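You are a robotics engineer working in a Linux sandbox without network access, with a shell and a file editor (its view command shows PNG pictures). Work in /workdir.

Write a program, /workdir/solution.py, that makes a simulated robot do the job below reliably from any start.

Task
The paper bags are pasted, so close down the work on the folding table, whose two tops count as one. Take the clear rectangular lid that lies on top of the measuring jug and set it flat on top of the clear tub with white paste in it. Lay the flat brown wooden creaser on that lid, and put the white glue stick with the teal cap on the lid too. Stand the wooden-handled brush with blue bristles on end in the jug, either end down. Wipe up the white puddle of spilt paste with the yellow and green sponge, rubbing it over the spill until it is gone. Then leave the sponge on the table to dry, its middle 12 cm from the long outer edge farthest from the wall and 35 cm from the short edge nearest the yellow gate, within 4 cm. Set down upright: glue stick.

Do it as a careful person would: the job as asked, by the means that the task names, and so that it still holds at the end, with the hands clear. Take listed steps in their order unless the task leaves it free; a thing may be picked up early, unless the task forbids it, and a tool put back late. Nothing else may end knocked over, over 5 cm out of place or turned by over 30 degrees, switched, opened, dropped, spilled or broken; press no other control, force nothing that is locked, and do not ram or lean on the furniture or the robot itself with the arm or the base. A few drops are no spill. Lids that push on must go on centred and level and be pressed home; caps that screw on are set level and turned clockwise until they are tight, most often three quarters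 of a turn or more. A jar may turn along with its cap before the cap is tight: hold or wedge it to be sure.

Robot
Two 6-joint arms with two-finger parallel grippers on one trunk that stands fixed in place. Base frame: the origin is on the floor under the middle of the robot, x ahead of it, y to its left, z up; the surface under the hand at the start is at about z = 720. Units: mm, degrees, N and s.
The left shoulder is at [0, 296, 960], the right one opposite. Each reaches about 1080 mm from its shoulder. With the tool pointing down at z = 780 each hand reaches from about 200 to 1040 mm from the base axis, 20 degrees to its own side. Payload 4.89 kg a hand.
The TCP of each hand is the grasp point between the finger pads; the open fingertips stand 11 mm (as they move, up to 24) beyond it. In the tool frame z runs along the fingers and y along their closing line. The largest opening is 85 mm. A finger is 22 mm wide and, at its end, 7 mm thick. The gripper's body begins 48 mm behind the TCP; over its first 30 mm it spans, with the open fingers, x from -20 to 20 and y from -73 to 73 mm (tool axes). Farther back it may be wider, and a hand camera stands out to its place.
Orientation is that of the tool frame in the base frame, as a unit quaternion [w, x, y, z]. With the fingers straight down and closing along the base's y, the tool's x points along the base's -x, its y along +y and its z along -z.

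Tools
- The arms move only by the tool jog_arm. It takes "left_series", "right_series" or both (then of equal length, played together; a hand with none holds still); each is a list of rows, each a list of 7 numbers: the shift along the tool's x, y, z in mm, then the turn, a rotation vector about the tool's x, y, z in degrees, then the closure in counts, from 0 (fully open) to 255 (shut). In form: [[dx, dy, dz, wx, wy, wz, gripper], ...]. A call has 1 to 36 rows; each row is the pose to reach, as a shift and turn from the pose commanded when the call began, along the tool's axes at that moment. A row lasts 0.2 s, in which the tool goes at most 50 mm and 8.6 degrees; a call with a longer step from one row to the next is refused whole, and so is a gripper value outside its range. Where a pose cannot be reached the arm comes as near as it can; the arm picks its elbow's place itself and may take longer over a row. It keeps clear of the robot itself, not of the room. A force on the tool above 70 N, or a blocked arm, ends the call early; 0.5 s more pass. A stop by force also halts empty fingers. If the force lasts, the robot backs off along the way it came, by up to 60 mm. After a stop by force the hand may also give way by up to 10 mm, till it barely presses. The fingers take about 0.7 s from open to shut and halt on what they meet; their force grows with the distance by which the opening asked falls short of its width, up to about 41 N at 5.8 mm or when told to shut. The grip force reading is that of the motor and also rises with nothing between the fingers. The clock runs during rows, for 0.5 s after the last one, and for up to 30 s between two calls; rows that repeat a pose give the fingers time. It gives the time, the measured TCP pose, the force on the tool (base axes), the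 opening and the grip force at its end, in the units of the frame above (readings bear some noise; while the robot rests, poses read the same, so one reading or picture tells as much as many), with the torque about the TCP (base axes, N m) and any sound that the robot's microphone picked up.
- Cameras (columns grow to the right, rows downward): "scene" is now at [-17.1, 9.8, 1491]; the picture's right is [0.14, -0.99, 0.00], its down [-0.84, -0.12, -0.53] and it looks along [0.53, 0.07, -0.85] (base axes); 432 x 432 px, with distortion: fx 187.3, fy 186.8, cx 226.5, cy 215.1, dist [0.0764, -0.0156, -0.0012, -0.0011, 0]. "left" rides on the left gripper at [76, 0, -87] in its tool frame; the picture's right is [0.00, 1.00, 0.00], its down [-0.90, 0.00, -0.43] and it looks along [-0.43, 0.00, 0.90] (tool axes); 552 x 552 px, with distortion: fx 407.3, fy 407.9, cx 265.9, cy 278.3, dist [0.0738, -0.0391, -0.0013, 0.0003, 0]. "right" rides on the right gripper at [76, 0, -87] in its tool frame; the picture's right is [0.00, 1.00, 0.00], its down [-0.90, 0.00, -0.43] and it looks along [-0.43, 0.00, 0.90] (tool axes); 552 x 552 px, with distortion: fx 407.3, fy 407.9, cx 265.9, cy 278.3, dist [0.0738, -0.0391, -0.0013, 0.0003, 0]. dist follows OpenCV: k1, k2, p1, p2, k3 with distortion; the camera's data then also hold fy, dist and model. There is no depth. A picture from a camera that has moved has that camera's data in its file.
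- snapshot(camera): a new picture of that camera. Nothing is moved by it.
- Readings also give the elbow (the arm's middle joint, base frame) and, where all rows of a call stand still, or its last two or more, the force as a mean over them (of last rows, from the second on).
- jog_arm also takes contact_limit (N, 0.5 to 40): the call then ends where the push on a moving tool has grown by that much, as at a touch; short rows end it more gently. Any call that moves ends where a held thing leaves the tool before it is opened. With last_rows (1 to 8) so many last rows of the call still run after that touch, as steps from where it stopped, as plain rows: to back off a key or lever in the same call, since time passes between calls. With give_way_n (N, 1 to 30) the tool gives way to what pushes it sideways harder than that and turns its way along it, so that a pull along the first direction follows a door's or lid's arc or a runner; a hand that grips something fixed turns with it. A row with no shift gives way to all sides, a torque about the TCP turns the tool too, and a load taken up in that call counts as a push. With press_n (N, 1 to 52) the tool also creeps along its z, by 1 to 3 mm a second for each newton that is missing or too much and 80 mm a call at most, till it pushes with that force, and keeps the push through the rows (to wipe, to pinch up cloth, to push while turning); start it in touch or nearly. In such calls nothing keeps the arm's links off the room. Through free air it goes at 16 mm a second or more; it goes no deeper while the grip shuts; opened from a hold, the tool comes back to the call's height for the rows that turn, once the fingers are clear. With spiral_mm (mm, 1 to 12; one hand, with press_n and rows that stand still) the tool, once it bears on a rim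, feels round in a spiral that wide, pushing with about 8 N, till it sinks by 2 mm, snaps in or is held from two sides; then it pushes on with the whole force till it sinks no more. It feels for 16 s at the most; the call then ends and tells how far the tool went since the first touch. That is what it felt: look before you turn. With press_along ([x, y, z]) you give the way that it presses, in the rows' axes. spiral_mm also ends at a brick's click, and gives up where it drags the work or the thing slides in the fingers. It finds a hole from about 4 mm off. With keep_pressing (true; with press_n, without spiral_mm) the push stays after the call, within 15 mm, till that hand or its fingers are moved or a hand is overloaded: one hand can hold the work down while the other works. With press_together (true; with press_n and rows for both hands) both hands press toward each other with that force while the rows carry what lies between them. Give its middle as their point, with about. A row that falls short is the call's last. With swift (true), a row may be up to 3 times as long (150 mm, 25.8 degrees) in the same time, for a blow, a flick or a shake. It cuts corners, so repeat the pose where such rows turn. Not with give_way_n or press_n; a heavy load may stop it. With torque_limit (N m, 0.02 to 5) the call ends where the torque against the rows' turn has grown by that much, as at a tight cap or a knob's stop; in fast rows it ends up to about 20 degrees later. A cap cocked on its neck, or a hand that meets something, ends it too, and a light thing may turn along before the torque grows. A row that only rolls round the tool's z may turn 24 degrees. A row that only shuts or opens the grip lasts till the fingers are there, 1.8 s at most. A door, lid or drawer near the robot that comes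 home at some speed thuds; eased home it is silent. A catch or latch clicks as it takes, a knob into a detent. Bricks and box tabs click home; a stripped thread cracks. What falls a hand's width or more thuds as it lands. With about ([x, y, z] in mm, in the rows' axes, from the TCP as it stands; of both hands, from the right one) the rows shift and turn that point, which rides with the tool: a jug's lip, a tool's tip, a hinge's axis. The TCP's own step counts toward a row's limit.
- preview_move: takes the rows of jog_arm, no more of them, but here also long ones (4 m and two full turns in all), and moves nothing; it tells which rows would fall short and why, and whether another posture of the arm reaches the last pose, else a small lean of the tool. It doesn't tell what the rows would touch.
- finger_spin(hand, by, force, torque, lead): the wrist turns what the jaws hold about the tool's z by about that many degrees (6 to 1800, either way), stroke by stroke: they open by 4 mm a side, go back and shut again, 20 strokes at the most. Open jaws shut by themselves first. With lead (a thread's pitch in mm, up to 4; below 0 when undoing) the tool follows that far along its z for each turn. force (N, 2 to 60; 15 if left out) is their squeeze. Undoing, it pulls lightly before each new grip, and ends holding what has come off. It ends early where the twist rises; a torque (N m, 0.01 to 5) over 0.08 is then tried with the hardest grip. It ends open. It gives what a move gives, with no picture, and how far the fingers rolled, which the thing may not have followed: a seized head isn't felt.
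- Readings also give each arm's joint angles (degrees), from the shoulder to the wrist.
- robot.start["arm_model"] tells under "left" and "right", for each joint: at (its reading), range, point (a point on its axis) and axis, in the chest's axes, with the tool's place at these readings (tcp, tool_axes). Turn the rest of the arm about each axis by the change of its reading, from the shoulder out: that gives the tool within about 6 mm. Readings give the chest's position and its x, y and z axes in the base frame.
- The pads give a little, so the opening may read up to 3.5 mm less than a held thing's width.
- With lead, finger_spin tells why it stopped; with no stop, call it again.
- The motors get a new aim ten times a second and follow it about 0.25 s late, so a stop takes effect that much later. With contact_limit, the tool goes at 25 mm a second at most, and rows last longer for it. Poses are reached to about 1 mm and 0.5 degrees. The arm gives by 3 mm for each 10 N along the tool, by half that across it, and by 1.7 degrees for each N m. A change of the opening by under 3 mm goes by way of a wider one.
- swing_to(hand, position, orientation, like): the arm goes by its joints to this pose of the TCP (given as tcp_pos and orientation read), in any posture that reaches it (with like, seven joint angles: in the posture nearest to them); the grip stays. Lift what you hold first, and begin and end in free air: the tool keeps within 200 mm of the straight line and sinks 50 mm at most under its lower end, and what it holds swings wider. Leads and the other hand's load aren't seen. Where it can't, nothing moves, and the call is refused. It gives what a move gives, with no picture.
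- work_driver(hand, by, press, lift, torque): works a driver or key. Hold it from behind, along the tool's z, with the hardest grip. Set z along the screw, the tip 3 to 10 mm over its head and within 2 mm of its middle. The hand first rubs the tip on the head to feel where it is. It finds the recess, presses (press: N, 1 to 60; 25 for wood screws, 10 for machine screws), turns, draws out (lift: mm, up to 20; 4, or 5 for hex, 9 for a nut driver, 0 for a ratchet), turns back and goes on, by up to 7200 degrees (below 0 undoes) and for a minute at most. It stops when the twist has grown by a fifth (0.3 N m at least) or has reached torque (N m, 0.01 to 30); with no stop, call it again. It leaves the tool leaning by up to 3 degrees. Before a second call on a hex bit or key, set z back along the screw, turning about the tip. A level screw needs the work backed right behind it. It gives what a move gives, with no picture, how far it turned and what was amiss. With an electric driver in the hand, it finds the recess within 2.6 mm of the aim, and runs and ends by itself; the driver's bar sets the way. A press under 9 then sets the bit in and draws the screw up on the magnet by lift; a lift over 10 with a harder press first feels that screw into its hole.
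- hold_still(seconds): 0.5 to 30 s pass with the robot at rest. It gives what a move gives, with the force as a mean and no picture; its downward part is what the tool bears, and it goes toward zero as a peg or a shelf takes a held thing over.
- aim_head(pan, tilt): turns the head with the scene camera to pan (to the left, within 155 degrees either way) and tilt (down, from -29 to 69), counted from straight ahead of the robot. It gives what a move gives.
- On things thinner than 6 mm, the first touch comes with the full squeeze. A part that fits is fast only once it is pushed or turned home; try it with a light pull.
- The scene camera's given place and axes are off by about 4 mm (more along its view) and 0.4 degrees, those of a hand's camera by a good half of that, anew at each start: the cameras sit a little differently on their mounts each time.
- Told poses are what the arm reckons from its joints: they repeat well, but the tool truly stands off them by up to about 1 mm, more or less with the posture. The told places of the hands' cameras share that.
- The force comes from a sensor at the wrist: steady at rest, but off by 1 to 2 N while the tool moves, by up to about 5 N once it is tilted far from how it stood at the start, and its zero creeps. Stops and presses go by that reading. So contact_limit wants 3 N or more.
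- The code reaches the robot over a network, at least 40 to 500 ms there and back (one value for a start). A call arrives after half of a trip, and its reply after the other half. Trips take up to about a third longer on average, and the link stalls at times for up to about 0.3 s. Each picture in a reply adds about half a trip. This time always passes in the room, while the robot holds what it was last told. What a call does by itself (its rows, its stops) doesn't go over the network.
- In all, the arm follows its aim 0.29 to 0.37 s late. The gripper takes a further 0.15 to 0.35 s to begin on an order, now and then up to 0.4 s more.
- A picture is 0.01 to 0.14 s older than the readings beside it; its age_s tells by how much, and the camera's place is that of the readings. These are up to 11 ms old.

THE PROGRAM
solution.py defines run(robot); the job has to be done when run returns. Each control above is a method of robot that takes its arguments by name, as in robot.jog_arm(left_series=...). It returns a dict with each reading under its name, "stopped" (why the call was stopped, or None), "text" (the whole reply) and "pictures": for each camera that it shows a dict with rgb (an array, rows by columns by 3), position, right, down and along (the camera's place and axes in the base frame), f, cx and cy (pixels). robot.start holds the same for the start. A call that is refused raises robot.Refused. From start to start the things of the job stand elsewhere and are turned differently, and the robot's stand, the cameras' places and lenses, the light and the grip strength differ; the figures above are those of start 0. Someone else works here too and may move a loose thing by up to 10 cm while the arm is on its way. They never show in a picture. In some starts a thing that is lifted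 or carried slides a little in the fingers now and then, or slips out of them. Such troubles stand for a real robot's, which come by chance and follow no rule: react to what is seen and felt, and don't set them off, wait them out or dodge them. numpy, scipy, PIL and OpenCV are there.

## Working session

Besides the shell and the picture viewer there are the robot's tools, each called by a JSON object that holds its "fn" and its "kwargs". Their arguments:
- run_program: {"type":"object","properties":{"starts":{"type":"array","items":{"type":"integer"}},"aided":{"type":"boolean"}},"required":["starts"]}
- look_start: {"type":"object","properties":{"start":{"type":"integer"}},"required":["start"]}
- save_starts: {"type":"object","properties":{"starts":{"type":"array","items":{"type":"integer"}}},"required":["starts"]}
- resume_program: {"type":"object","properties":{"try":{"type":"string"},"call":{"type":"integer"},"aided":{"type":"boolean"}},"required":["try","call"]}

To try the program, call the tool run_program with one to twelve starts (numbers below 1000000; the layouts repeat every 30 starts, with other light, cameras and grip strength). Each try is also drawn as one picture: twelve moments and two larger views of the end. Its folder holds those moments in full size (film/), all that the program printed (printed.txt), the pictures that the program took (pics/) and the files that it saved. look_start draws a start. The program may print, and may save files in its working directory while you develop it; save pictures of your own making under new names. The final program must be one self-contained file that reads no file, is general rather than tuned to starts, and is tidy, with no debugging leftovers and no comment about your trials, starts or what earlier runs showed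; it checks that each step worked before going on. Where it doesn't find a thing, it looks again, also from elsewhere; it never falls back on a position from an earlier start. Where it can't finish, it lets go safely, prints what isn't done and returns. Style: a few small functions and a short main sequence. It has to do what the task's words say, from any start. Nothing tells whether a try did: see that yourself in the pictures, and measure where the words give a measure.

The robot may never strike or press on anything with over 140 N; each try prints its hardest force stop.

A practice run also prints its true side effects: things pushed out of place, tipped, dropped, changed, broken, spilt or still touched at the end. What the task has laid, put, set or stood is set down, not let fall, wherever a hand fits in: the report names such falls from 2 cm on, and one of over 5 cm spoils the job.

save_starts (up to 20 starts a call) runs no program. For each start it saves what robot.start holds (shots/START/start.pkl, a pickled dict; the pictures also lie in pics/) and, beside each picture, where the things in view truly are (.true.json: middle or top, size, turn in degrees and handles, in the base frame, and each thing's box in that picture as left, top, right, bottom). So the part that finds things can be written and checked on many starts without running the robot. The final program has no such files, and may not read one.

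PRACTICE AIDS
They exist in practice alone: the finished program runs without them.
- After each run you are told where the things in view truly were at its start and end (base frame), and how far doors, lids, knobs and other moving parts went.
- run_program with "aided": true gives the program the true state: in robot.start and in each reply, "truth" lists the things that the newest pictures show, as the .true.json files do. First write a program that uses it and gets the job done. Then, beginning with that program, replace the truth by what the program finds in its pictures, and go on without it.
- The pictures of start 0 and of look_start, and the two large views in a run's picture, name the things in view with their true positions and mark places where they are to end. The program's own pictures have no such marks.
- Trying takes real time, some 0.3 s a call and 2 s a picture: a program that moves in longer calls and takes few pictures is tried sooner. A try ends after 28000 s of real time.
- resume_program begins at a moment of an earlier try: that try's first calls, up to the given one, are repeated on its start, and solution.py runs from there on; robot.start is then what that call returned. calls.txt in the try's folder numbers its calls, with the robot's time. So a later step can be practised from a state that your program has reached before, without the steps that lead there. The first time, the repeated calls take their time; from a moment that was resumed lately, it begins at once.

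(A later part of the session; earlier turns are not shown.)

```bash
cd /workdir; sed -n 800,1200p dev/sol.py
```

```text
    def gaps(self, clouds, pose, opening, load=None):
        """How far each cloud keeps from the hand and from what it holds."""
        bodies = [(pose, hand_boxes(opening))]
        if load:
            corners = prism(load.form.outline, 0, load.form.height)
            bodies.append((held(pose, load.grip), np.array([[corners.min(0), corners.max(0)]])))
        nearby = [points[abs(flat(points) - flat(pose)) < 280] for points in clouds]
        return np.array([min(clearance(points, *body) for body in bodies) for points in nearby])

    def strain(self, arm, clouds, pose, opening, load=None):
        """How awkward it is to come down to a pose; infinite if it cannot be done."""
        slack = min(arm.slack(pose), arm.slack(raised(pose, 50)))
        if slack < 0:
            return np.inf
        gaps = self.gaps(clouds, pose, opening, load)
        if gaps[:-1].min(initial=0) < -10:
            return np.inf
        crowding = np.maximum(25 - gaps, 0) ** 2
        tight = crowding[:-1].sum() + crowding[-1] / 4 + max(30 - slack, 0) ** 2 / 4
        twist, crossing = abs(pose[3] - arm.azimuth(flat(pose))), max(-arm.sign * pose[1], 0)
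        return tight + twist / 4 + crossing / 2 + 400 * sum(alike(pose, miss) for miss in self.misses)

    def goals(self, name, form):
        """The poses in which a thing may be left."""
        host, spots, level, yaws = form.goal
        base = self.corner() if host == "table" else self.place_of(host)
        goals = [pose_at(flat(base) + spot * unit(base[3]), level, base[3] + yaw) for spot, yaw in product(spots, yaws)]
        taken = [s.pose for other, s in self.seen.items() if other != name and s.pose[2] == level == LID_FLOOR]
        goals = [goal for goal in goals if all(abs(flat(goal - other)) > 57 for other in taken)] or goals
        return [anchored(form.foot, goal + [0, 0, 0, 0, 90]) for goal in goals] if form.foot else goals

    def plan_release(self, arm, load, clouds):
        poses = [arm.wound(holding(goal, load.grip)) for goal in self.goals(load.name, load.form)]
        costs = [self.strain(arm, clouds, pose, load.form.opening, load) + abs(pose[3] - load.source[3]) / 8
                 for pose in poses]
        return Plan(min(costs), arm, load, poses[np.argmin(costs)])

    def loads(self, name, arm):
        """Yields the ways in which an arm may hold a thing where it lies."""
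        _, seen, place = self.seen[name]
        for form, turn in ((seen, 0), (seen.reverse, 180), (seen.aside, 0)):
            for grip in form.grips if form else ():
                yield Load(name, form, grip, arm.wound(holding(place + [0, 0, 0, turn, 0], grip)))

    def overhang(self, name, xy):
        """How far a point of the lid juts out beyond the rim that bears it, so that a finger would tip it."""
        host = {TUB_RIM: "tub", JUG_RIM: "jug"}.get(self.place_of(name)[2])
        if name != "lid" or not host:
            return 0
        rim = flat(placed(self.place_of(host), solid(self.seen[host].form.outline, 0)))
        toward = (xy - rim[self.over(name, rim), None]) / unit(np.arange(0, 360, 10))
        return toward.real.min(0, initial=100).max(initial=0)

    def plan_grip(self, name, arms):
        """The arm and grip with which a thing is best taken and then set down where it belongs."""
        clouds, options, plans = self.obstacles(name), defaultdict(list), []
        for arm in arms:
            for load in self.loads(name, arm):
                cost = self.strain(arm, clouds, load.source, load.form.opening) + load.grip.cost
                cost += 30 * self.overhang(name, flat(load.source))
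                options[arm, load.source[4]].append(Plan(cost + 30 * (arm is not self.arm), arm, load, load.source))
        for similar in options.values():
            for plan in sorted(similar, key=lambda p: p.cost)[:4]:
                plans.append(plan._replace(cost=plan.cost + self.plan_release(plan.arm, plan.load, clouds).cost))
        best = min(plans, key=lambda p: p.cost)
        if best.cost == np.inf:
            raise Stuck(f"no hand can take the {name} to its place")
        return best

    def carry(self, arm, pose):
        """Takes the load to a pose, nowhere higher than it must go to pass over the other things."""
        here, clouds = arm.pose(), self.obstacles(arm.load.name)
        way = np.linspace(raised(here, 25), pose, 18)
        way[1:-1, 2] = min(here[2] + 45, pose[2])
        for point in way:
            point[:] = arm.in_reach(point)
            while point[2] < FREE_AIR + 150 and self.gaps(clouds, point, arm.load.form.width, arm.load).min() < 15:
                point[2] += 8
        way[:, 2] = ndimage.maximum_filter1d(way[:, 2], 3)
        arm.go(raised(here, 4), raised(here, 15), *way, pose, step=28)

    def approach(self, name, come_near):
        """Comes near a thing and makes sure that it is still where it was seen; else finds it and comes again."""
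        trusted = False
        for _ in range(4):
            plan = come_near()
            if trusted or self.still_there(name, plan.arm.view()):
                return plan
            before = self.place_of(name)
            self.find(name, plan.arm, plan.pose[3])
            trusted = abs(flat(self.place_of(name) - before)) < 6
        raise Mishap(f"the {name} does not stay put")

    def way_out(self, name):
        """The shift that makes room for a hand around a flat thing on the table; 0 if none is needed."""
        (_, form, place), clouds = self.seen[name], self.obstacles(name)
        if not form.thin or place[2] != TABLE:
            return 0

        def cost(shift):
            return 12 * abs(shift) + min(
                self.strain(arm, clouds, load.source + pose_at(shift, 0), load.form.opening, load if shift else None)
                for arm in self.arms for load in self.loads(name, arm))

        return min([0, *np.outer((30, 60), unit(np.arange(0, 360, 30))).flat], key=cost)

    def slide(self, name, shift):
        """Draws a flat thing along the table under the shut fingertips."""
        (_, form, place), clouds, arm = self.seen[name], self.obstacles(name), self.arm
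        on_top = [arm.wound(pose_at(flat(place), TABLE + form.height + tip(0), yaw)) for yaw in range(0, 360, 30)]
        pose, arm.opening = min(on_top, key=lambda p: self.strain(arm, clouds, p, 0)), 0
        arm.travel(raised(pose, 25))
        if arm.feel_down(pose, 10) is not None:
            arm.move(arm.pose() + pose_at(shift, 0), step=6, press_n=5)
        arm.back_off(0)

    def push_lid_flat(self):
        """If the lid leans on the tub, pushes its high edge off the rim so that it comes to lie on the table."""
        lid, arm, clouds = self.leaning_lid(), self.arm, self.obstacles("lid")
        if lid is None:
            return
        ends = [arm.wound(pose_at(flat(lid), TUB_RIM + 3 + tip(50), lid[3] + turn)) for turn in (180, 0)]
        end, arm.opening = min(ends, key=lambda pose: self.strain(arm, clouds, pose, 50)), 50
        start = end + pose_at(125 * unit(lid[3]), 0)
        arm.travel(raised(start, 35))
        if arm.feel_down(start, 0) is None:
            arm.move(end, contact_limit=6)
        arm.back_off(50)
        self.seen["lid"] = Sighting(1, FORMS["lid"][0], anchored([40, 0, 0], lid))

    def pick(self, name, arms=None):
        """Takes a thing and tells which arm holds it."""
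        def hover():
            plan = self.plan_grip(name, arms or self.arms)
            self.use(plan.arm)
            self.aim, plan.arm.opening = plan.pose, plan.load.form.opening
            plan.arm.travel(raised(plan.pose, 50))
            return plan

        self.find(name, arms and arms[0])
        if shift := self.way_out(name):
            self.slide(name, shift)
            self.find(name)
        _, arm, load, pose = self.approach(name, hover)
        if not arm.take(load.form, pose):
            arm.back_off(load.form.opening)
            raise Mishap(f"the fingers missed the {name}")
        arm.load = load._replace(source=arm.pose())
        return arm

    def lower(self, arm):
        """Brings the load to its place and down until it bears there."""
        load = arm.load

        def hover():
            plan = self.plan_release(arm, load, self.obstacles(load.name))
            if plan.cost == np.inf:
                raise Mishap(f"the {load.name} cannot be set down with this grip")
            self.aim, goal = plan.pose, held(plan.pose, load.grip)
            height = JUG_RIM + 30 if load.form.foot else goal[2] + 35
            self.carry(arm, holding(pose_at(flat(goal), height, goal[3]), load.grip))
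            return plan

        host = load.form.goal.host
        pose = (hover() if host == "table" else self.approach(host, hover)).pose
        if load.form.foot:
            level, above = arm.pose(), raised(pose, JUG_RIM + 24 - placed(held(pose, load.grip), load.form.foot)[2])
            arm.go(raised(level, max(0, above[2] - level[2] - 40)), above, step=28)
        met = arm.feel_down(pose, 12)
        if met is None or met > 22:
            raise Mishap(f"the {load.name} did not come down where it should")

    def release(self, arm):
        self.seen[arm.load.name] = Sighting(1, arm.load.form, held(arm.pose(), arm.load.grip))
        arm.back_off(arm.load.form.opening)

    def let_go(self):
        """Puts back whatever a hand still holds; what it has lost is then looked for under it."""
        for arm in self.arms:
            if arm.load and not arm.is_empty():
                self.carry(arm, raised(arm.load.source, 30))
                arm.feel_down(arm.load.source, 12)
            if arm.load:
                self.release(arm)

    def strokes(self, arm, stain):
        """Hand poses that take the sponge round and round over a stain, keeping clear of the other things."""
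        load, clouds, centre, options = arm.load, self.obstacles("sponge", "spill")[:-1], stain.mean(), []
        lengthwise, azimuth = np.angle(((stain - centre) ** 2).sum(), deg=True) / 2, arm.azimuth(centre)
        line = centre + spiral(np.clip(spread(stain), 15, 35))
        for yaw in azimuth + wrap(lengthwise + np.array([0, 45, -45, 90]) - azimuth, 180):
            way = [pose_at(xy, load.source[2], yaw) for xy in line]
            options.append([p for p in way if arm.slack(p) > 0 and self.gaps(clouds, p, 50, load).min() > 10])
        return max(options, key=len)

    def rub(self, arm, stain):
        """Rubs slowly and from the middle out, so that the sponge soaks the paste up and does not push it along."""
        way = self.strokes(arm, stain)
        if not way:
            raise Stuck("the sponge cannot get at the spill")
        self.carry(arm, raised(way[0], 20))
        if arm.feel_down(way[0], 12) is None:
            raise Mishap("the sponge did not meet the table")
        level = arm.pose()[2] - way[0][2]
        arm.move(*[raised(pose, level) for pose in way], step=9, press_n=5)


# The steps, each with its check

def all_is_found(bench):
    return bench.seen.keys() == FORMS.keys()


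def jug_is_covered(bench):
    return bench.place_of("lid")[2] == JUG_RIM


def lid_misfit(bench):
    """How far the lid lies off the tub, in multiples of what is allowed when it is set on."""
    lid, tub = bench.place_of("lid"), bench.place_of("tub")
    off, skew = within(tub, flat(lid)), wrap(lid[3] - tub[3], 180)
    return max(abs(off.real) / 8, abs(off.imag) / 6, abs(skew) / 5) if lid[2] == TUB_RIM else np.inf


def lid_is_on(bench):
    return not jug_is_covered(bench) and bench.spot("lid", [bench.find("tub")], [TUB_RIM]) and lid_misfit(bench) < 1


def is_on_lid(bench, name):
    """Things on the lid may hide its rim; it then counts as lying where it was last seen."""
    view = bench.find("tub")
    bench.spot("lid", [view], [TUB_RIM])
    if lid_misfit(bench) > 2.5 or not bench.spot(name, [view]):
        return False
    _, form, pose = bench.seen[name]
    return pose[2] == LID_FLOOR and not form.foot and bench.over("lid", flat(pose), -10 - abs(form.outline).mean())


def brush_is_in(bench):
    """The brush's colours show over the jug's floor, and not because it lies across the rim."""
    if jug_is_covered(bench):
        raise Stuck("the lid is still on the jug")
    view = bench.find("jug")
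    jug = flat(bench.place_of("jug"))
    shows = any(abs(view.cast(blob, JUG_FLOOR) - jug).min() < 45 for blob in view.blobs(FORMS["brush"][0].hues))
    return shows and not bench.spot("brush", [bench.look(bench.arm, jug, TABLE + 560)], [JUG_RIM])


def is_wiped_up(bench):
    bench.find_stains()
    if bench.stains:
        return False
    bench.find("sponge")
    return abs(within(bench.corner(), flat(bench.place_of("sponge"))) - DRYING_SPOT) < 15


def hands_are_clear(bench):
    return all(alike(arm.pose(), arm.rest) for arm in bench.arms)


def put(bench, name, arms=None):
    arm = bench.pick(name, arms)
    bench.lower(arm)
    bench.release(arm)


def put_lid(bench):
    if bench.misses:
        bench.push_lid_flat()
    bench.find("lid")
    arm = bench.plan_grip("lid", bench.arms).arm
    if not arm.camera_shift.any():
        bench.true_camera(arm, "lid")
        bench.find("tub", arm)
    put(bench, "lid", [arm])


def put_on_lid(bench, name):
    if lid_misfit(bench) > 2.5 and not ensure(bench, LID):
        raise Stuck("the lid is not on the tub")
    put(bench, name)


def lean_brush(bench, arm):
    """Leans the standing brush toward the jug's rim as far as there is room for the hand."""
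    form, grip, jug = arm.load.form, arm.load.grip, bench.obstacles("brush")[-1:]
    brush = held(arm.pose(), grip)
    foot = placed(brush, form.foot) + [0, 0, 0.5]
    leaning = [holding(anchored(form.foot, np.r_[foot, brush[3], 90 - lean]), grip) for lean in range(3, 19, 3)]
    arm.go(arm.pose(), *takewhile(lambda pose: bench.gaps(jug, pose, form.opening)[0] > 8, leaning))


def stand_brush(bench):
    arm = bench.pick("brush")
    bench.lower(arm)
    if arm.load.form.foot:
        lean_brush(bench, arm)
    bench.release(arm)


def wipe_up(bench):
    arm = bench.pick("sponge", [bench.nearest(flat(bench.place_of("spill")))])
    for stain in bench.stains:
        bench.rub(arm, stain)
    bench.lower(arm)
    bench.release(arm)


def clear_hands(bench):
    for arm in bench.arms:
        arm.park()


Step = namedtuple("Step", "title is_done do")
STOCK = Step("finding all the things", all_is_found, Handler.take_stock)
LID = Step("lid on the tub", lid_is_on, put_lid)
CREASER = Step("creaser on the lid", partial(is_on_lid, name="creaser"), partial(put_on_lid, name="creaser"))
GLUE = Step("glue stick on the lid", partial(is_on_lid, name="glue stick"), partial(put_on_lid, name="glue stick"))
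BRUSH = Step("brush in the jug", brush_is_in, stand_brush)
SPILL = Step("spill wiped and sponge laid out", is_wiped_up, wipe_up)
HANDS = Step("hands clear", hands_are_clear, clear_hands)


def ensure(bench, step):
    """Tries a step until its check passes, and tells whether it did."""
    try:
        for tried in range(TRIES + 1):
            try:
                bench.let_go()
                if step.is_done(bench):
                    return True
                if tried < TRIES:
                    step.do(bench)
            except (Mishap, bench.robot.Refused) as mishap:
                print("Trying again:", mishap)
                bench.misses.append(bench.aim)
        raise Stuck("it did not work in several tries")
    except Stuck as reason:
        print(f"Not done: {step.title} ({reason})")
        return False


def run(robot):
    """Does the steps in their order, then makes sure that what was put away earlier is still in place."""
    bench = Handler(robot)
    done = [step for step in (STOCK, LID, CREASER, GLUE, BRUSH, SPILL) if ensure(bench, step)]
    for step in (CREASER, GLUE, BRUSH):
        if step in done:
            ensure(bench, step)
    ensure(bench, HANDS)
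```

```bash
cd /workdir; ls runs | tail -20; ls runs/027_start24; cat runs/027_start24/debug.txt | head -150; cat dev/mkdrop.py; cat dev/pick.py; cat dev/tail.py
```

```text
026_start14
026_start16
026_start2
026_start3
026_start4
026_start6
026_start7
026_start9
027_start11
027_start12
027_start13
027_start17
027_start18
027_start19
027_start20
027_start22
027_start23
027_start24
027_start25
027_start6
calls.txt
debug.txt
film
film.png
log.pkl
pics
printed.txt
solution.py
[3]     #1 l 10 rows  -> [419.6, 459.6, 1079.9, 0.0, 0.0] F [0.1, 0.4, 0.4] w 85.3 0.2  
[5]     #2 r 7 rows  -> [685.6, -220.5, 1060.3, 5.9, -13.2] F [-0.1, -0.4, -0.1] w 85.3 0.0  
[5]   PIC 0 #3 find/close_up/look
[5] spot lid form0 score 1.95 [626.6, -226.8, 865.0, 93.9, 0.0]
[5] plan_grip lid right cost 1042 [691.4, -222.3, 892.6, 93.9, 0.0] gaps [ inf 165.  inf  inf 156.  inf   8.  10.] w2
[5]   PIC 1 #4 find/close_up/look
[5] spot lid form0 score 1.96 [626.6, -226.6, 865.0, 93.9, 0.0]
[5] plan_grip lid right cost 1041 [691.5, -222.1, 892.6, 93.9, 0.0] gaps [ inf 165.  inf  inf 156.  inf   8.  10.] w2
[12]     #5 r 15 rows  -> [691.1, -221.2, 942.2, 93.9, -0.0] F [0.3, -0.6, 0.6] w 25.5 0.0  
[12]   PIC 2 #6 put/pick/approach
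[12] still_there lid True [(1.19, 5.1), (0.69, 9.3)]
[16]     #7 r 10 rows {'contact_limit': 4} -> [691.8, -222.0, 891.9, 93.9, -0.0] F [0.6, -0.6, 0.7] w 25.5 0.1 stopped in row 10 (right hand): the force on the tool changed by as much as was asked; the commanded pose now  
[16] feel_down -0.2
[17]     #8 r 2 rows  -> [691.7, -222.0, 891.9, 93.9, -0.0] F [-0.1, -0.5, 0.5] w 25.5 0.0  
[19]     #9 r 2 rows  -> [691.8, -222.0, 892.2, 93.9, -0.0] F [0.4, -0.6, 0.2] w 2.4 35.7  
[22]     #10 r 14 rows  -> [754.1, -65.8, 907.3, 83.5, -0.1] F [-0.8, -0.4, -0.5] w 2.4 35.8  
[22] INJECTED DROP lid [754.1, -65.8, 907.3, 83.5, -0.1]
[24]     #11 r 5 rows  -> [772.5, -17.7, 835.8, 80.2, -0.1] F [0.1, -1.5, -0.4] w 24.1 0.1  
[24] PRINT Trying again: the lid slipped out of the fingers
[26]     #12 r 2 rows  -> [772.4, -17.7, 836.1, 80.2, -0.2] F [-0.3, -1.6, -0.6] w 25.8 0.1  
[27]     #13 r 4 rows  -> [772.2, -17.8, 885.8, 80.2, -0.2] F [-0.3, -0.4, 0.2] w 25.8 0.0  
[30]     #14 r 12 rows  -> [733.1, 3.5, 984.4, 22.5, -7.1] F [0.0, -0.6, 0.4] w 84.7 0.1  
[30]   PIC 3 #15 ensure/let_go/look
[30] PRINT f 0.62 lost at [708.4, -6.7, 808.2, 80.2, -0.1] truth [{'name': 'tub lid', 'centre': [651.0, -82.0, 753.0], 'size': [183.0, 133.0, 7.0], 'yaw': 69.0, 'tilt': 19, 'foot_top_z': [719.0, 786.0]}]
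[34]     #16 r 16 rows  -> [418.4, -458.9, 1078.2, -0.2, 0.2] F [0.1, 0.2, 0.0] w 84.7 0.0  
[38]     #17 l 15 rows  -> [759.5, 52.1, 984.1, -17.6, -7.0] F [-0.2, 0.2, 0.3] w 85.3 0.1  
[38]   PIC 4 #18 find/close_up/look
[38] spot tub form0 score 2.10 [734.2, 60.6, 720.0, 75.5, 0.0]
[38] spot lid NONE
[41]     #19 l 8 rows  -> [696.6, 73.6, 1172.3, -18.2, -1.0] F [0.0, 0.1, 0.2] w 85.3 0.0  
[41]   PIC 5 #20 g/leaning_lid/look
[41] spot lid NONE
[41] leaning_lid [651.6, -82.4, 720.0, 60.0, 0.0]
[53]     #21 l 20 rows  -> [713.9, 25.6, 831.6, -120.2, 0.2] F [0.2, 0.1, 0.8] w 50.3 0.1  
[56]     #22 l 7 rows {'contact_limit': 4} -> [714.3, 25.6, 797.5, -120.1, -0.2] F [0.0, 0.0, 0.5] w 50.3 0.0  
[56] feel_down None
[62]     #23 l 4 rows {'contact_limit': 6} -> [651.7, -82.2, 796.4, -120.1, -0.2] F [0.0, 0.0, 0.3] w 50.3 0.1  
[63]     #24 l 2 rows  -> [651.7, -82.1, 796.4, -120.1, -0.2] F [0.2, 0.0, 0.1] w 50.3 0.0  
[65]     #25 l 4 rows  -> [652.0, -82.0, 846.4, -119.6, 0.2] F [0.1, 0.0, 0.3] w 50.3 0.2  
[70]     #26 l 21 rows  -> [423.1, 459.2, 1084.4, -0.3, -0.0] F [0.0, -0.2, 0.5] w 85.3 0.1  
[73]     #27 r 14 rows  -> [683.4, -101.8, 979.3, 15.7, -12.9] F [-0.1, -0.7, 0.8] w 84.7 0.2  
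[73]   PIC 6 #28 find/close_up/look
[73] spot lid form0 score 2.02 [637.5, -96.2, 720.0, 67.1, 0.0]
[73] plan_grip lid right cost 873 [577.6, -70.8, 747.6, -112.9, 0.0] gaps [inf 40. inf inf 31. 58. 25.  1.] w2
[76]     #29 r 4 rows  -> [689.3, -80.1, 978.2, 17.9, -12.8] F [0.0, -0.6, -0.5] w 84.7 0.2  
[76]   PIC 7 #30 find/close_up/look
[76] spot lid form0 score 2.01 [637.2, -96.4, 720.0, 67.0, 0.0]
[76] plan_grip lid right cost 877 [577.3, -71.0, 747.6, -113.0, 0.0] gaps [inf 40. inf inf 31. 58. 25.  1.] w2
[84]     #31 r 24 rows  -> [576.6, -70.6, 797.4, -112.7, -0.1] F [0.1, -1.1, -0.5] w 26.5 0.1  
[84]   PIC 8 #32 put/pick/approach
[84] still_there lid True [(1.47, 5.8)]
[88]     #33 r 10 rows {'contact_limit': 4} -> [577.7, -70.7, 746.6, -113.3, 0.0] F [1.0, -0.1, 1.6] w 26.5 0.1 stopped in row 9 (right hand): the force on the tool changed by as much as was asked; the commanded pose now l 
[88] feel_down -0.5
[89]     #34 r 2 rows  -> [577.7, -70.7, 746.7, -113.3, -0.0] F [0.2, -0.5, 0.8] w 26.5 0.1  
[90]     #35 r 2 rows  -> [577.7, -70.6, 747.0, -113.3, -0.0] F [-0.4, -0.7, 1.1] w 2.4 35.7  
[97]     #36 r 29 rows  -> [671.4, 76.4, 835.2, -104.5, -0.2] F [-0.3, -0.4, -0.1] w 2.4 36.5  
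[97]   PIC 9 #37 put/lower/approach
[97] still_there tub False [(0.93, 7.2)]
[100]     #38 r 9 rows  -> [633.3, 30.6, 978.0, -104.1, -12.7] F [0.2, -0.2, -0.5] w 2.4 35.6  
[100]   PIC 10 #39 find/close_up/look
[100] spot tub form0 score 2.00 [736.6, 69.1, 720.0, 73.1, 0.0]
[106]     #40 r 27 rows  -> [675.2, 88.4, 835.9, -107.1, 0.0] F [-0.2, -1.4, -0.1] w 2.4 36.3  
[106]   PIC 11 #41 put/lower/approach
[106] still_there tub True [(1.69, 0.3)]
[110]     #42 r 15 rows {'contact_limit': 4} -> [674.1, 88.0, 800.7, -107.2, 0.1] F [-0.2, -1.1, 1.5] w 2.4 35.9 stopped in row 10 (right hand): the force on the tool changed by as much as was asked; the commanded pose now  
[110] feel_down 0.1
[111]     #43 r 2 rows  -> [674.1, 87.9, 800.7, -107.2, 0.1] F [-0.2, -0.8, 0.7] w 25.8 0.0  
[112]     #44 r 3 rows  -> [673.8, 87.9, 850.2, -107.2, -0.0] F [-0.1, -0.8, -0.3] w 25.8 0.0  
[117]     #45 r 20 rows  -> [422.0, -460.6, 1078.5, 0.2, 0.0] F [0.4, -0.3, 0.0] w 85.3 0.1  
[121]     #46 l 15 rows  -> [761.4, 60.6, 983.5, -17.4, -7.0] F [0.1, 0.5, 1.0] w 85.3 0.1  
[121]   PIC 12 #47 find/close_up/look
[121] spot tub form0 score 1.97 [735.6, 64.8, 720.0, 72.9, 0.0]
[121] spot lid form0 score 1.87 [739.9, 69.6, 773.0, 72.5, 0.0]
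[121] PRINT done True
from t8 import *
import sys
plan={}
for s,f in eval(sys.argv[1]).items():
    b=bench(s%30)
    plan[tuple(round(v,1) for v in start(s%30)['left_tcp_pos'][:2])]=(f,{n:np.round(x.pose,1).tolist() for n,x in b.seen.items()},np.round(b.paper[::6]).tolist())
src=''.join(open(f'/workdir/dev/{n}.py').read() for n in ('sol','tail','fault'))+f'_PLAN = {plan!r}\n'+'''
TRIES = %s
def run(robot):
    t = np.array(robot.start['left_tcp_pos'][:2])
    f, poses, paper = _PLAN[min(_PLAN, key=lambda k: np.linalg.norm(t - k))]
    b = Handler(robot); b.paper = np.array(paper)
    b.seen = {n: Sighting(1, FORMS[n][0], np.array(p)) for n, p in poses.items()}
    for a in b.arms: a.camera_shift += 1e-6
    _FAULT['lid'] = f
    lg = b.let_go
    def let_go():
        had = any(a.load for a in b.arms); lg()
        if had:
            xy = flat(b.place_of('lid')); arm = b.nearest(xy)
            b.look(arm, xy, TABLE + 330)
            tr = [x for x in robot.snapshot(camera=arm.side).get('truth', []) if 'lid' in str(x.get('name', x))[:40]]
            print('f', f, 'lost at', _r(b.place_of('lid')), 'truth', str(tr)[:260])
    b.let_go = let_go
    try: print('done', ensure(b, LID))
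    except Exception: print(_tb.format_exc()[-900:])
    finally: _pk.dump(_LOG, open('log.pkl', 'wb'))
''' % sys.argv[2]
open('/workdir/solution.py','w').write(src)
from common import *
import sys
cols,size=int(sys.argv[1]),int(sys.argv[2]); ims=[]
for a in sys.argv[3:]:
    run,idx=a.split(':'); L=log(run)
    for i in map(int,idx.split(',')):
        e=L[i]; im=cv2.resize(e['pic']['rgb'][:,:,::-1],(size,size),interpolation=cv2.INTER_AREA).copy()
        cv2.putText(im,f"{run[4:]} {i} {e['tag']}",(4,16),0,0.5,(0,255,255),1); ims.append(im)
while len(ims)%cols: ims.append(np.zeros_like(ims[0]))
cv2.imwrite('/workdir/dev/a.png',np.vstack([np.hstack(ims[i:i+cols]) for i in range(0,len(ims),cols)]))


# ---- practice logging only ----
import pickle as _pk, time as _tm, traceback as _tb, builtins as _bi
_LOG, _T = [], [0.0]
def _dbg(*a):
    with open('debug.txt', 'a') as f: _bi.print(f'[{_T[0]:.0f}]', *a, file=f)
def print(*a):
    _bi.print(f'[{_T[0]:.0f}]', *a); _dbg('PRINT', *a)
def _r(x): return np.round(x, 1).tolist()
_jog = Arm.jog
def _jog2(self, rows, **o):
    st = _jog(self, rows, **o); _T[0] = self.readings['time']; _N[0] += 1
    _dbg(f'    #{_N[0]} {self.side[0]} {len(rows)} rows {o or ""} ->', _r(self.pose()), 'F', self.read('force'), 'w', self.read('width'), self.read('grip_force'), (st or '')[:110], self.readings.pop('sound', '') or '')
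    return st
Arm.jog = _jog2
_N = [0]
_View = View.__init__
def _view2(self, pic, screens, shift):
    _View(self, pic, screens, shift); _N[0] += 1
    who = [f.name for f in _tb.extract_stack()[:-2] if f.name not in ('<lambda>', '<listcomp>')][-3:]
    arm = _tb.sys._getframe(1).f_locals['self']
    _LOG.append(dict(tag=f'{_T[0]:.0f}s ' + '/'.join(who[-2:]), side=arm.side, pose=arm.pose(), width=arm.read('width'), pic=pic, screens=screens, shift=shift))
    _dbg(f'  PIC {len(_LOG) - 1} #{_N[0]}', '/'.join(who))
View.__init__ = _view2
def _wrapm(cls, name, say):
    f = getattr(cls, name)
    def g(self, *a, **k):
        out = f(self, *a, **k); _dbg(name, say(self, out, *a, **k)); return out
    setattr(cls, name, g)
_wrapm(Bench, 'spot', lambda b, out, n, *a: f"{n} " + (f"form{FORMS[n].index(b.seen[n].form)} score {b.seen[n].score:.2f} {_r(b.seen[n].pose)}" if out else 'NONE'))
def _st(b, out, n, view):
    _, form, pose = b.seen[n]; y = np.array([pose[3]])
    fs = list(match_rings(view, form, pose[2], flat(pose), 9, y, 0.0) if form.rings else match_blobs(view, form, pose[2], y, 0.01))
    return f"{n} {out} " + str([(round(float(s.score), 2), round(float(abs(flat(s.pose - pose))), 1)) for s in sorted(fs, key=lambda s: -s.score)[:2]])
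_wrapm(Bench, 'still_there', _st)
_wrapm(Bench, 'find_stains', lambda b, out, *a: str([(len(p), complex(np.round(p.mean()))) for p in b.stains]))
_wrapm(Bench, 'true_camera', lambda b, out, arm, n: str(_r(arm.camera_shift)))
_wrapm(Bench, 'take_stock', lambda b, out: f"missing {FORMS.keys() - b.seen.keys()} spill {b.seen.get('spill', (0, 0, 0))[::2]}")
_wrapm(Handler, 'plan_grip', lambda b, p, n, *a: f"{n} {p.arm.side} cost {p.cost:.0f} {_r(p.pose)} gaps {np.round(b.gaps(b.obstacles(n), p.pose, p.load.form.opening))} w{p.load.form.width:.0f}")
_wrapm(Arm, 'feel_down', lambda a, out, *k: out if out is None else round(out, 1))
_run = run
def run(robot):
    t0 = _tm.process_time()
    try:
        _run(robot)
    except Exception:
        print(_tb.format_exc()[-900:])
    finally:
        _dbg('cpu', round(_tm.process_time() - t0)); _pk.dump(_LOG, open('log.pkl', 'wb'))
_wrapm(Bench, 'leaning_lid', lambda b, out: out if out is None else _r(out))
```

View /workdir/runs/027_start24/film.png

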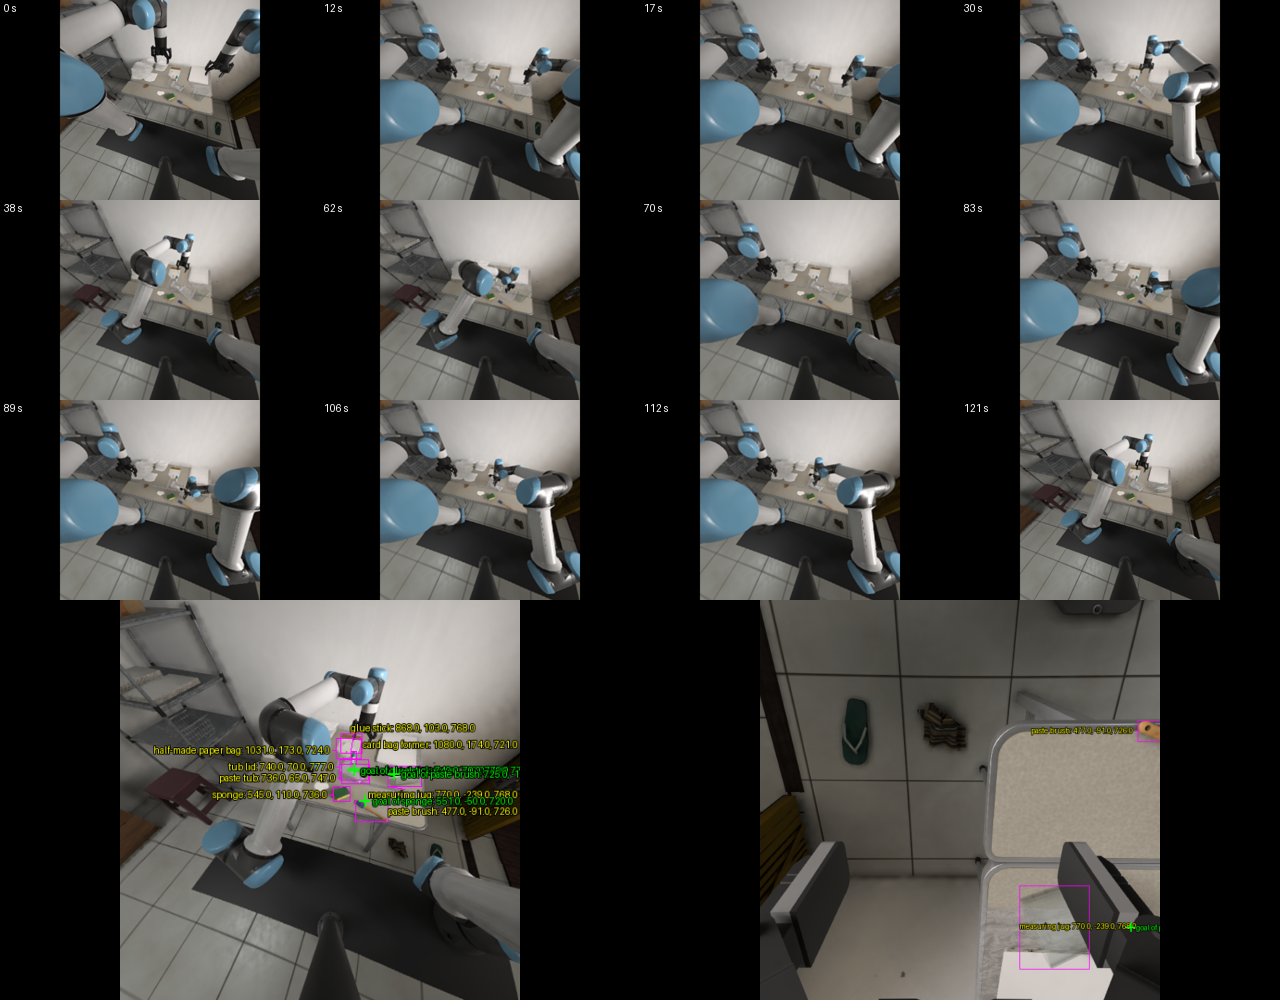

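```bash
cd /workdir/dev; python pick.py 3 500 027_start24:3,5,6,7,8,10; cat ../runs/027_start24/printed.txt
```

```text
[24] Trying again: the lid slipped out of the fingers
[30] f 0.62 lost at [708.4, -6.7, 808.2, 80.2, -0.1] truth [{'name': 'tub lid', 'centre': [651.0, -82.0, 753.0], 'size': [183.0, 133.0, 7.0], 'yaw': 69.0, 'tilt': 19, 'foot_top_z': [719.0, 786.0]}]
[121] done True
```

View /workdir/dev/a.png

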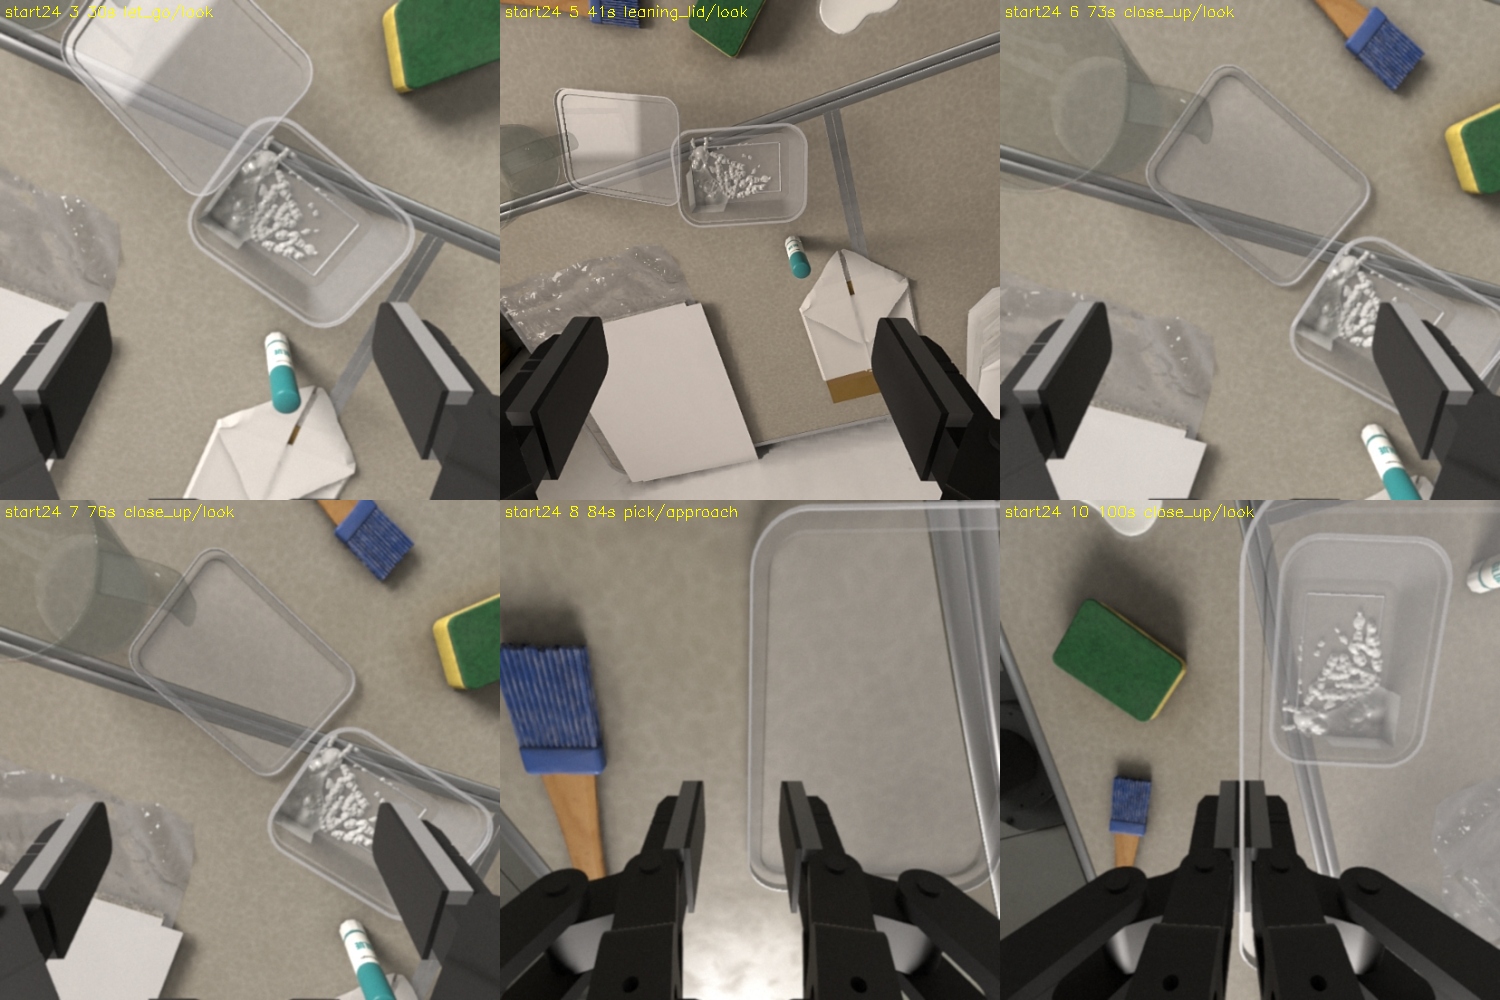

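```bash
cd /workdir/dev; grep -v '^\[[0-9]*\]     #' ../runs/027_start17/debug.txt | sed -n 8,40p | cut -c1-220; grep -v '^\[[0-9]*\]     #' ../runs/027_start19/debug.txt | sed -n 8,40p | cut -c1-220; cat t35.py; python pick.py 3 500 027_start17:3,4,5 027_start19:3,4,5
```

```text
[12] still_there lid True [(1.27, 1.9)]
[16] feel_down 0.0
[26] INJECTED DROP lid [713.0, -192.3, 834.8, 51.3, 0.2]
[28] PRINT Trying again: the lid slipped out of the fingers
[35]   PIC 3 #15 ensure/let_go/look
[35] PRINT f 0.6 lost at [690.3, -110.4, 808.3, 59.1, 0.0] truth [{'name': 'tub lid', 'centre': [664.0, -149.0, 753.0], 'size': [183.0, 133.0, 7.0], 'yaw': -130.0, 'tilt': 20, 'foot_top_z': [719.0, 787.0]}]
[38]   PIC 4 #17 find/close_up/look
[38] spot tub form0 score 1.99 [765.1, -8.5, 720.0, 77.3, 0.0]
[38] spot lid NONE
[42]   PIC 5 #19 g/leaning_lid/look
[42] spot lid NONE
[42] leaning_lid None
[52]   PIC 6 #21 find/close_up/look
[52] spot lid NONE
[56]   PIC 7 #23 put_lid/find/look
[56] spot lid form0 score 1.25 [663.7, -145.3, 720.0, 51.2, 0.0]
[60]   PIC 8 #25 find/close_up/look
[60] spot lid NONE
[65]   PIC 9 #27 find/survey/look
[68]   PIC 10 #29 find/survey/look
[71]   PIC 11 #31 find/survey/look
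[74]   PIC 12 #33 find/survey/look
[81]   PIC 13 #36 find/survey/look
[84]   PIC 14 #38 find/survey/look
[84] spot lid NONE
[84] PRINT Trying again: the lid was not found
[101]   PIC 15 #41 find/close_up/look
[101] spot tub form0 score 1.99 [765.0, -8.2, 720.0, 77.5, 0.0]
[101] spot lid NONE
[105]   PIC 16 #43 g/leaning_lid/look
[105] spot lid NONE
[105] leaning_lid None
[115]   PIC 17 #45 find/close_up/look
[13] still_there lid True [(1.18, 2.9)]
[18] feel_down 0.1
[25] INJECTED DROP lid [712.5, -113.8, 836.4, 86.9, 0.4]
[27] PRINT Trying again: the lid slipped out of the fingers
[34]   PIC 3 #15 ensure/let_go/look
[34] PRINT f 0.7 lost at [647.9, -46.5, 807.5, 88.5, -0.3] truth [{'name': 'tub lid', 'centre': [648.0, -105.0, 770.0], 'size': [183.0, 133.0, 7.0], 'yaw': -92.0, 'tilt': 11, 'foot_top_z': [749.0, 791.0]}]
[37]   PIC 4 #17 find/close_up/look
[37] spot tub form0 score 2.08 [645.6, 18.5, 720.0, 89.9, 0.0]
[37] spot lid NONE
[46]   PIC 5 #20 g/leaning_lid/look
[46] spot lid NONE
[46] leaning_lid None
[55]   PIC 6 #22 find/close_up/look
[55] spot lid NONE
[59]   PIC 7 #24 put_lid/find/look
[59] spot lid NONE
[67]   PIC 8 #27 find/survey/look
[69]   PIC 9 #29 find/survey/look
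[72]   PIC 10 #31 find/survey/look
[75]   PIC 11 #33 find/survey/look
[82]   PIC 12 #36 find/survey/look
[84]   PIC 13 #38 find/survey/look
[84] spot lid NONE
[84] PRINT Trying again: the lid was not found
[98]   PIC 14 #40 find/close_up/look
[98] spot tub form0 score 2.06 [644.6, 15.2, 720.0, 90.3, 0.0]
[98] spot lid NONE
[102]   PIC 15 #42 g/leaning_lid/look
[102] spot lid NONE
[102] leaning_lid None
[110]   PIC 16 #44 find/close_up/look
[110] spot lid NONE
[114]   PIC 17 #46 put_lid/find/look
from t8 import *
import copy,time
def from_frame(view,pose):
    v=copy.copy(view); v.eye=(view.eye-pose[:3])@axes(pose); v.axes=view.axes@axes(pose); return v
def search(view,tub,pitches=(18,23),step=20):
    form=FORMS['lid'][0]; rim=flat(placed(tub,solid(FORMS['tub'][0].outline,0))); found=[]
    for yaw,pitch in product(range(0,360,step),pitches):
        slope=pose_at(rim[(rim/unit(yaw)).real.argmin()],TUB_RIM,yaw,pitch)
        c=(flat(tub)-flat(slope))/unit(yaw)
        for s in match_rings(from_frame(view,slope),form,0,-50+1j*c.imag,100,np.array(form.yaws,float),0.85):
            found.append((round(float(s.score),2),yaw,pitch,np.round(placed(slope,s.pose[:3])).tolist(),round(s.pose[3])))
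    return sorted(found,reverse=True)
if __name__=='__main__':
  for s,idx in [(6,(3,6)),(11,(3,6)),(12,(3,6)),(13,(3,6)),(9,(3,6)),(4,(3,)),(14,(3,)),(7,(3,))]:
    L=log(f'026_start{s}'); tub=bench(s).seen['tub'].pose
    for i in idx:
        t0=time.time(); f=search(ev(L[i]),tub); print(s,i,f[:3],round(time.time()-t0))
```

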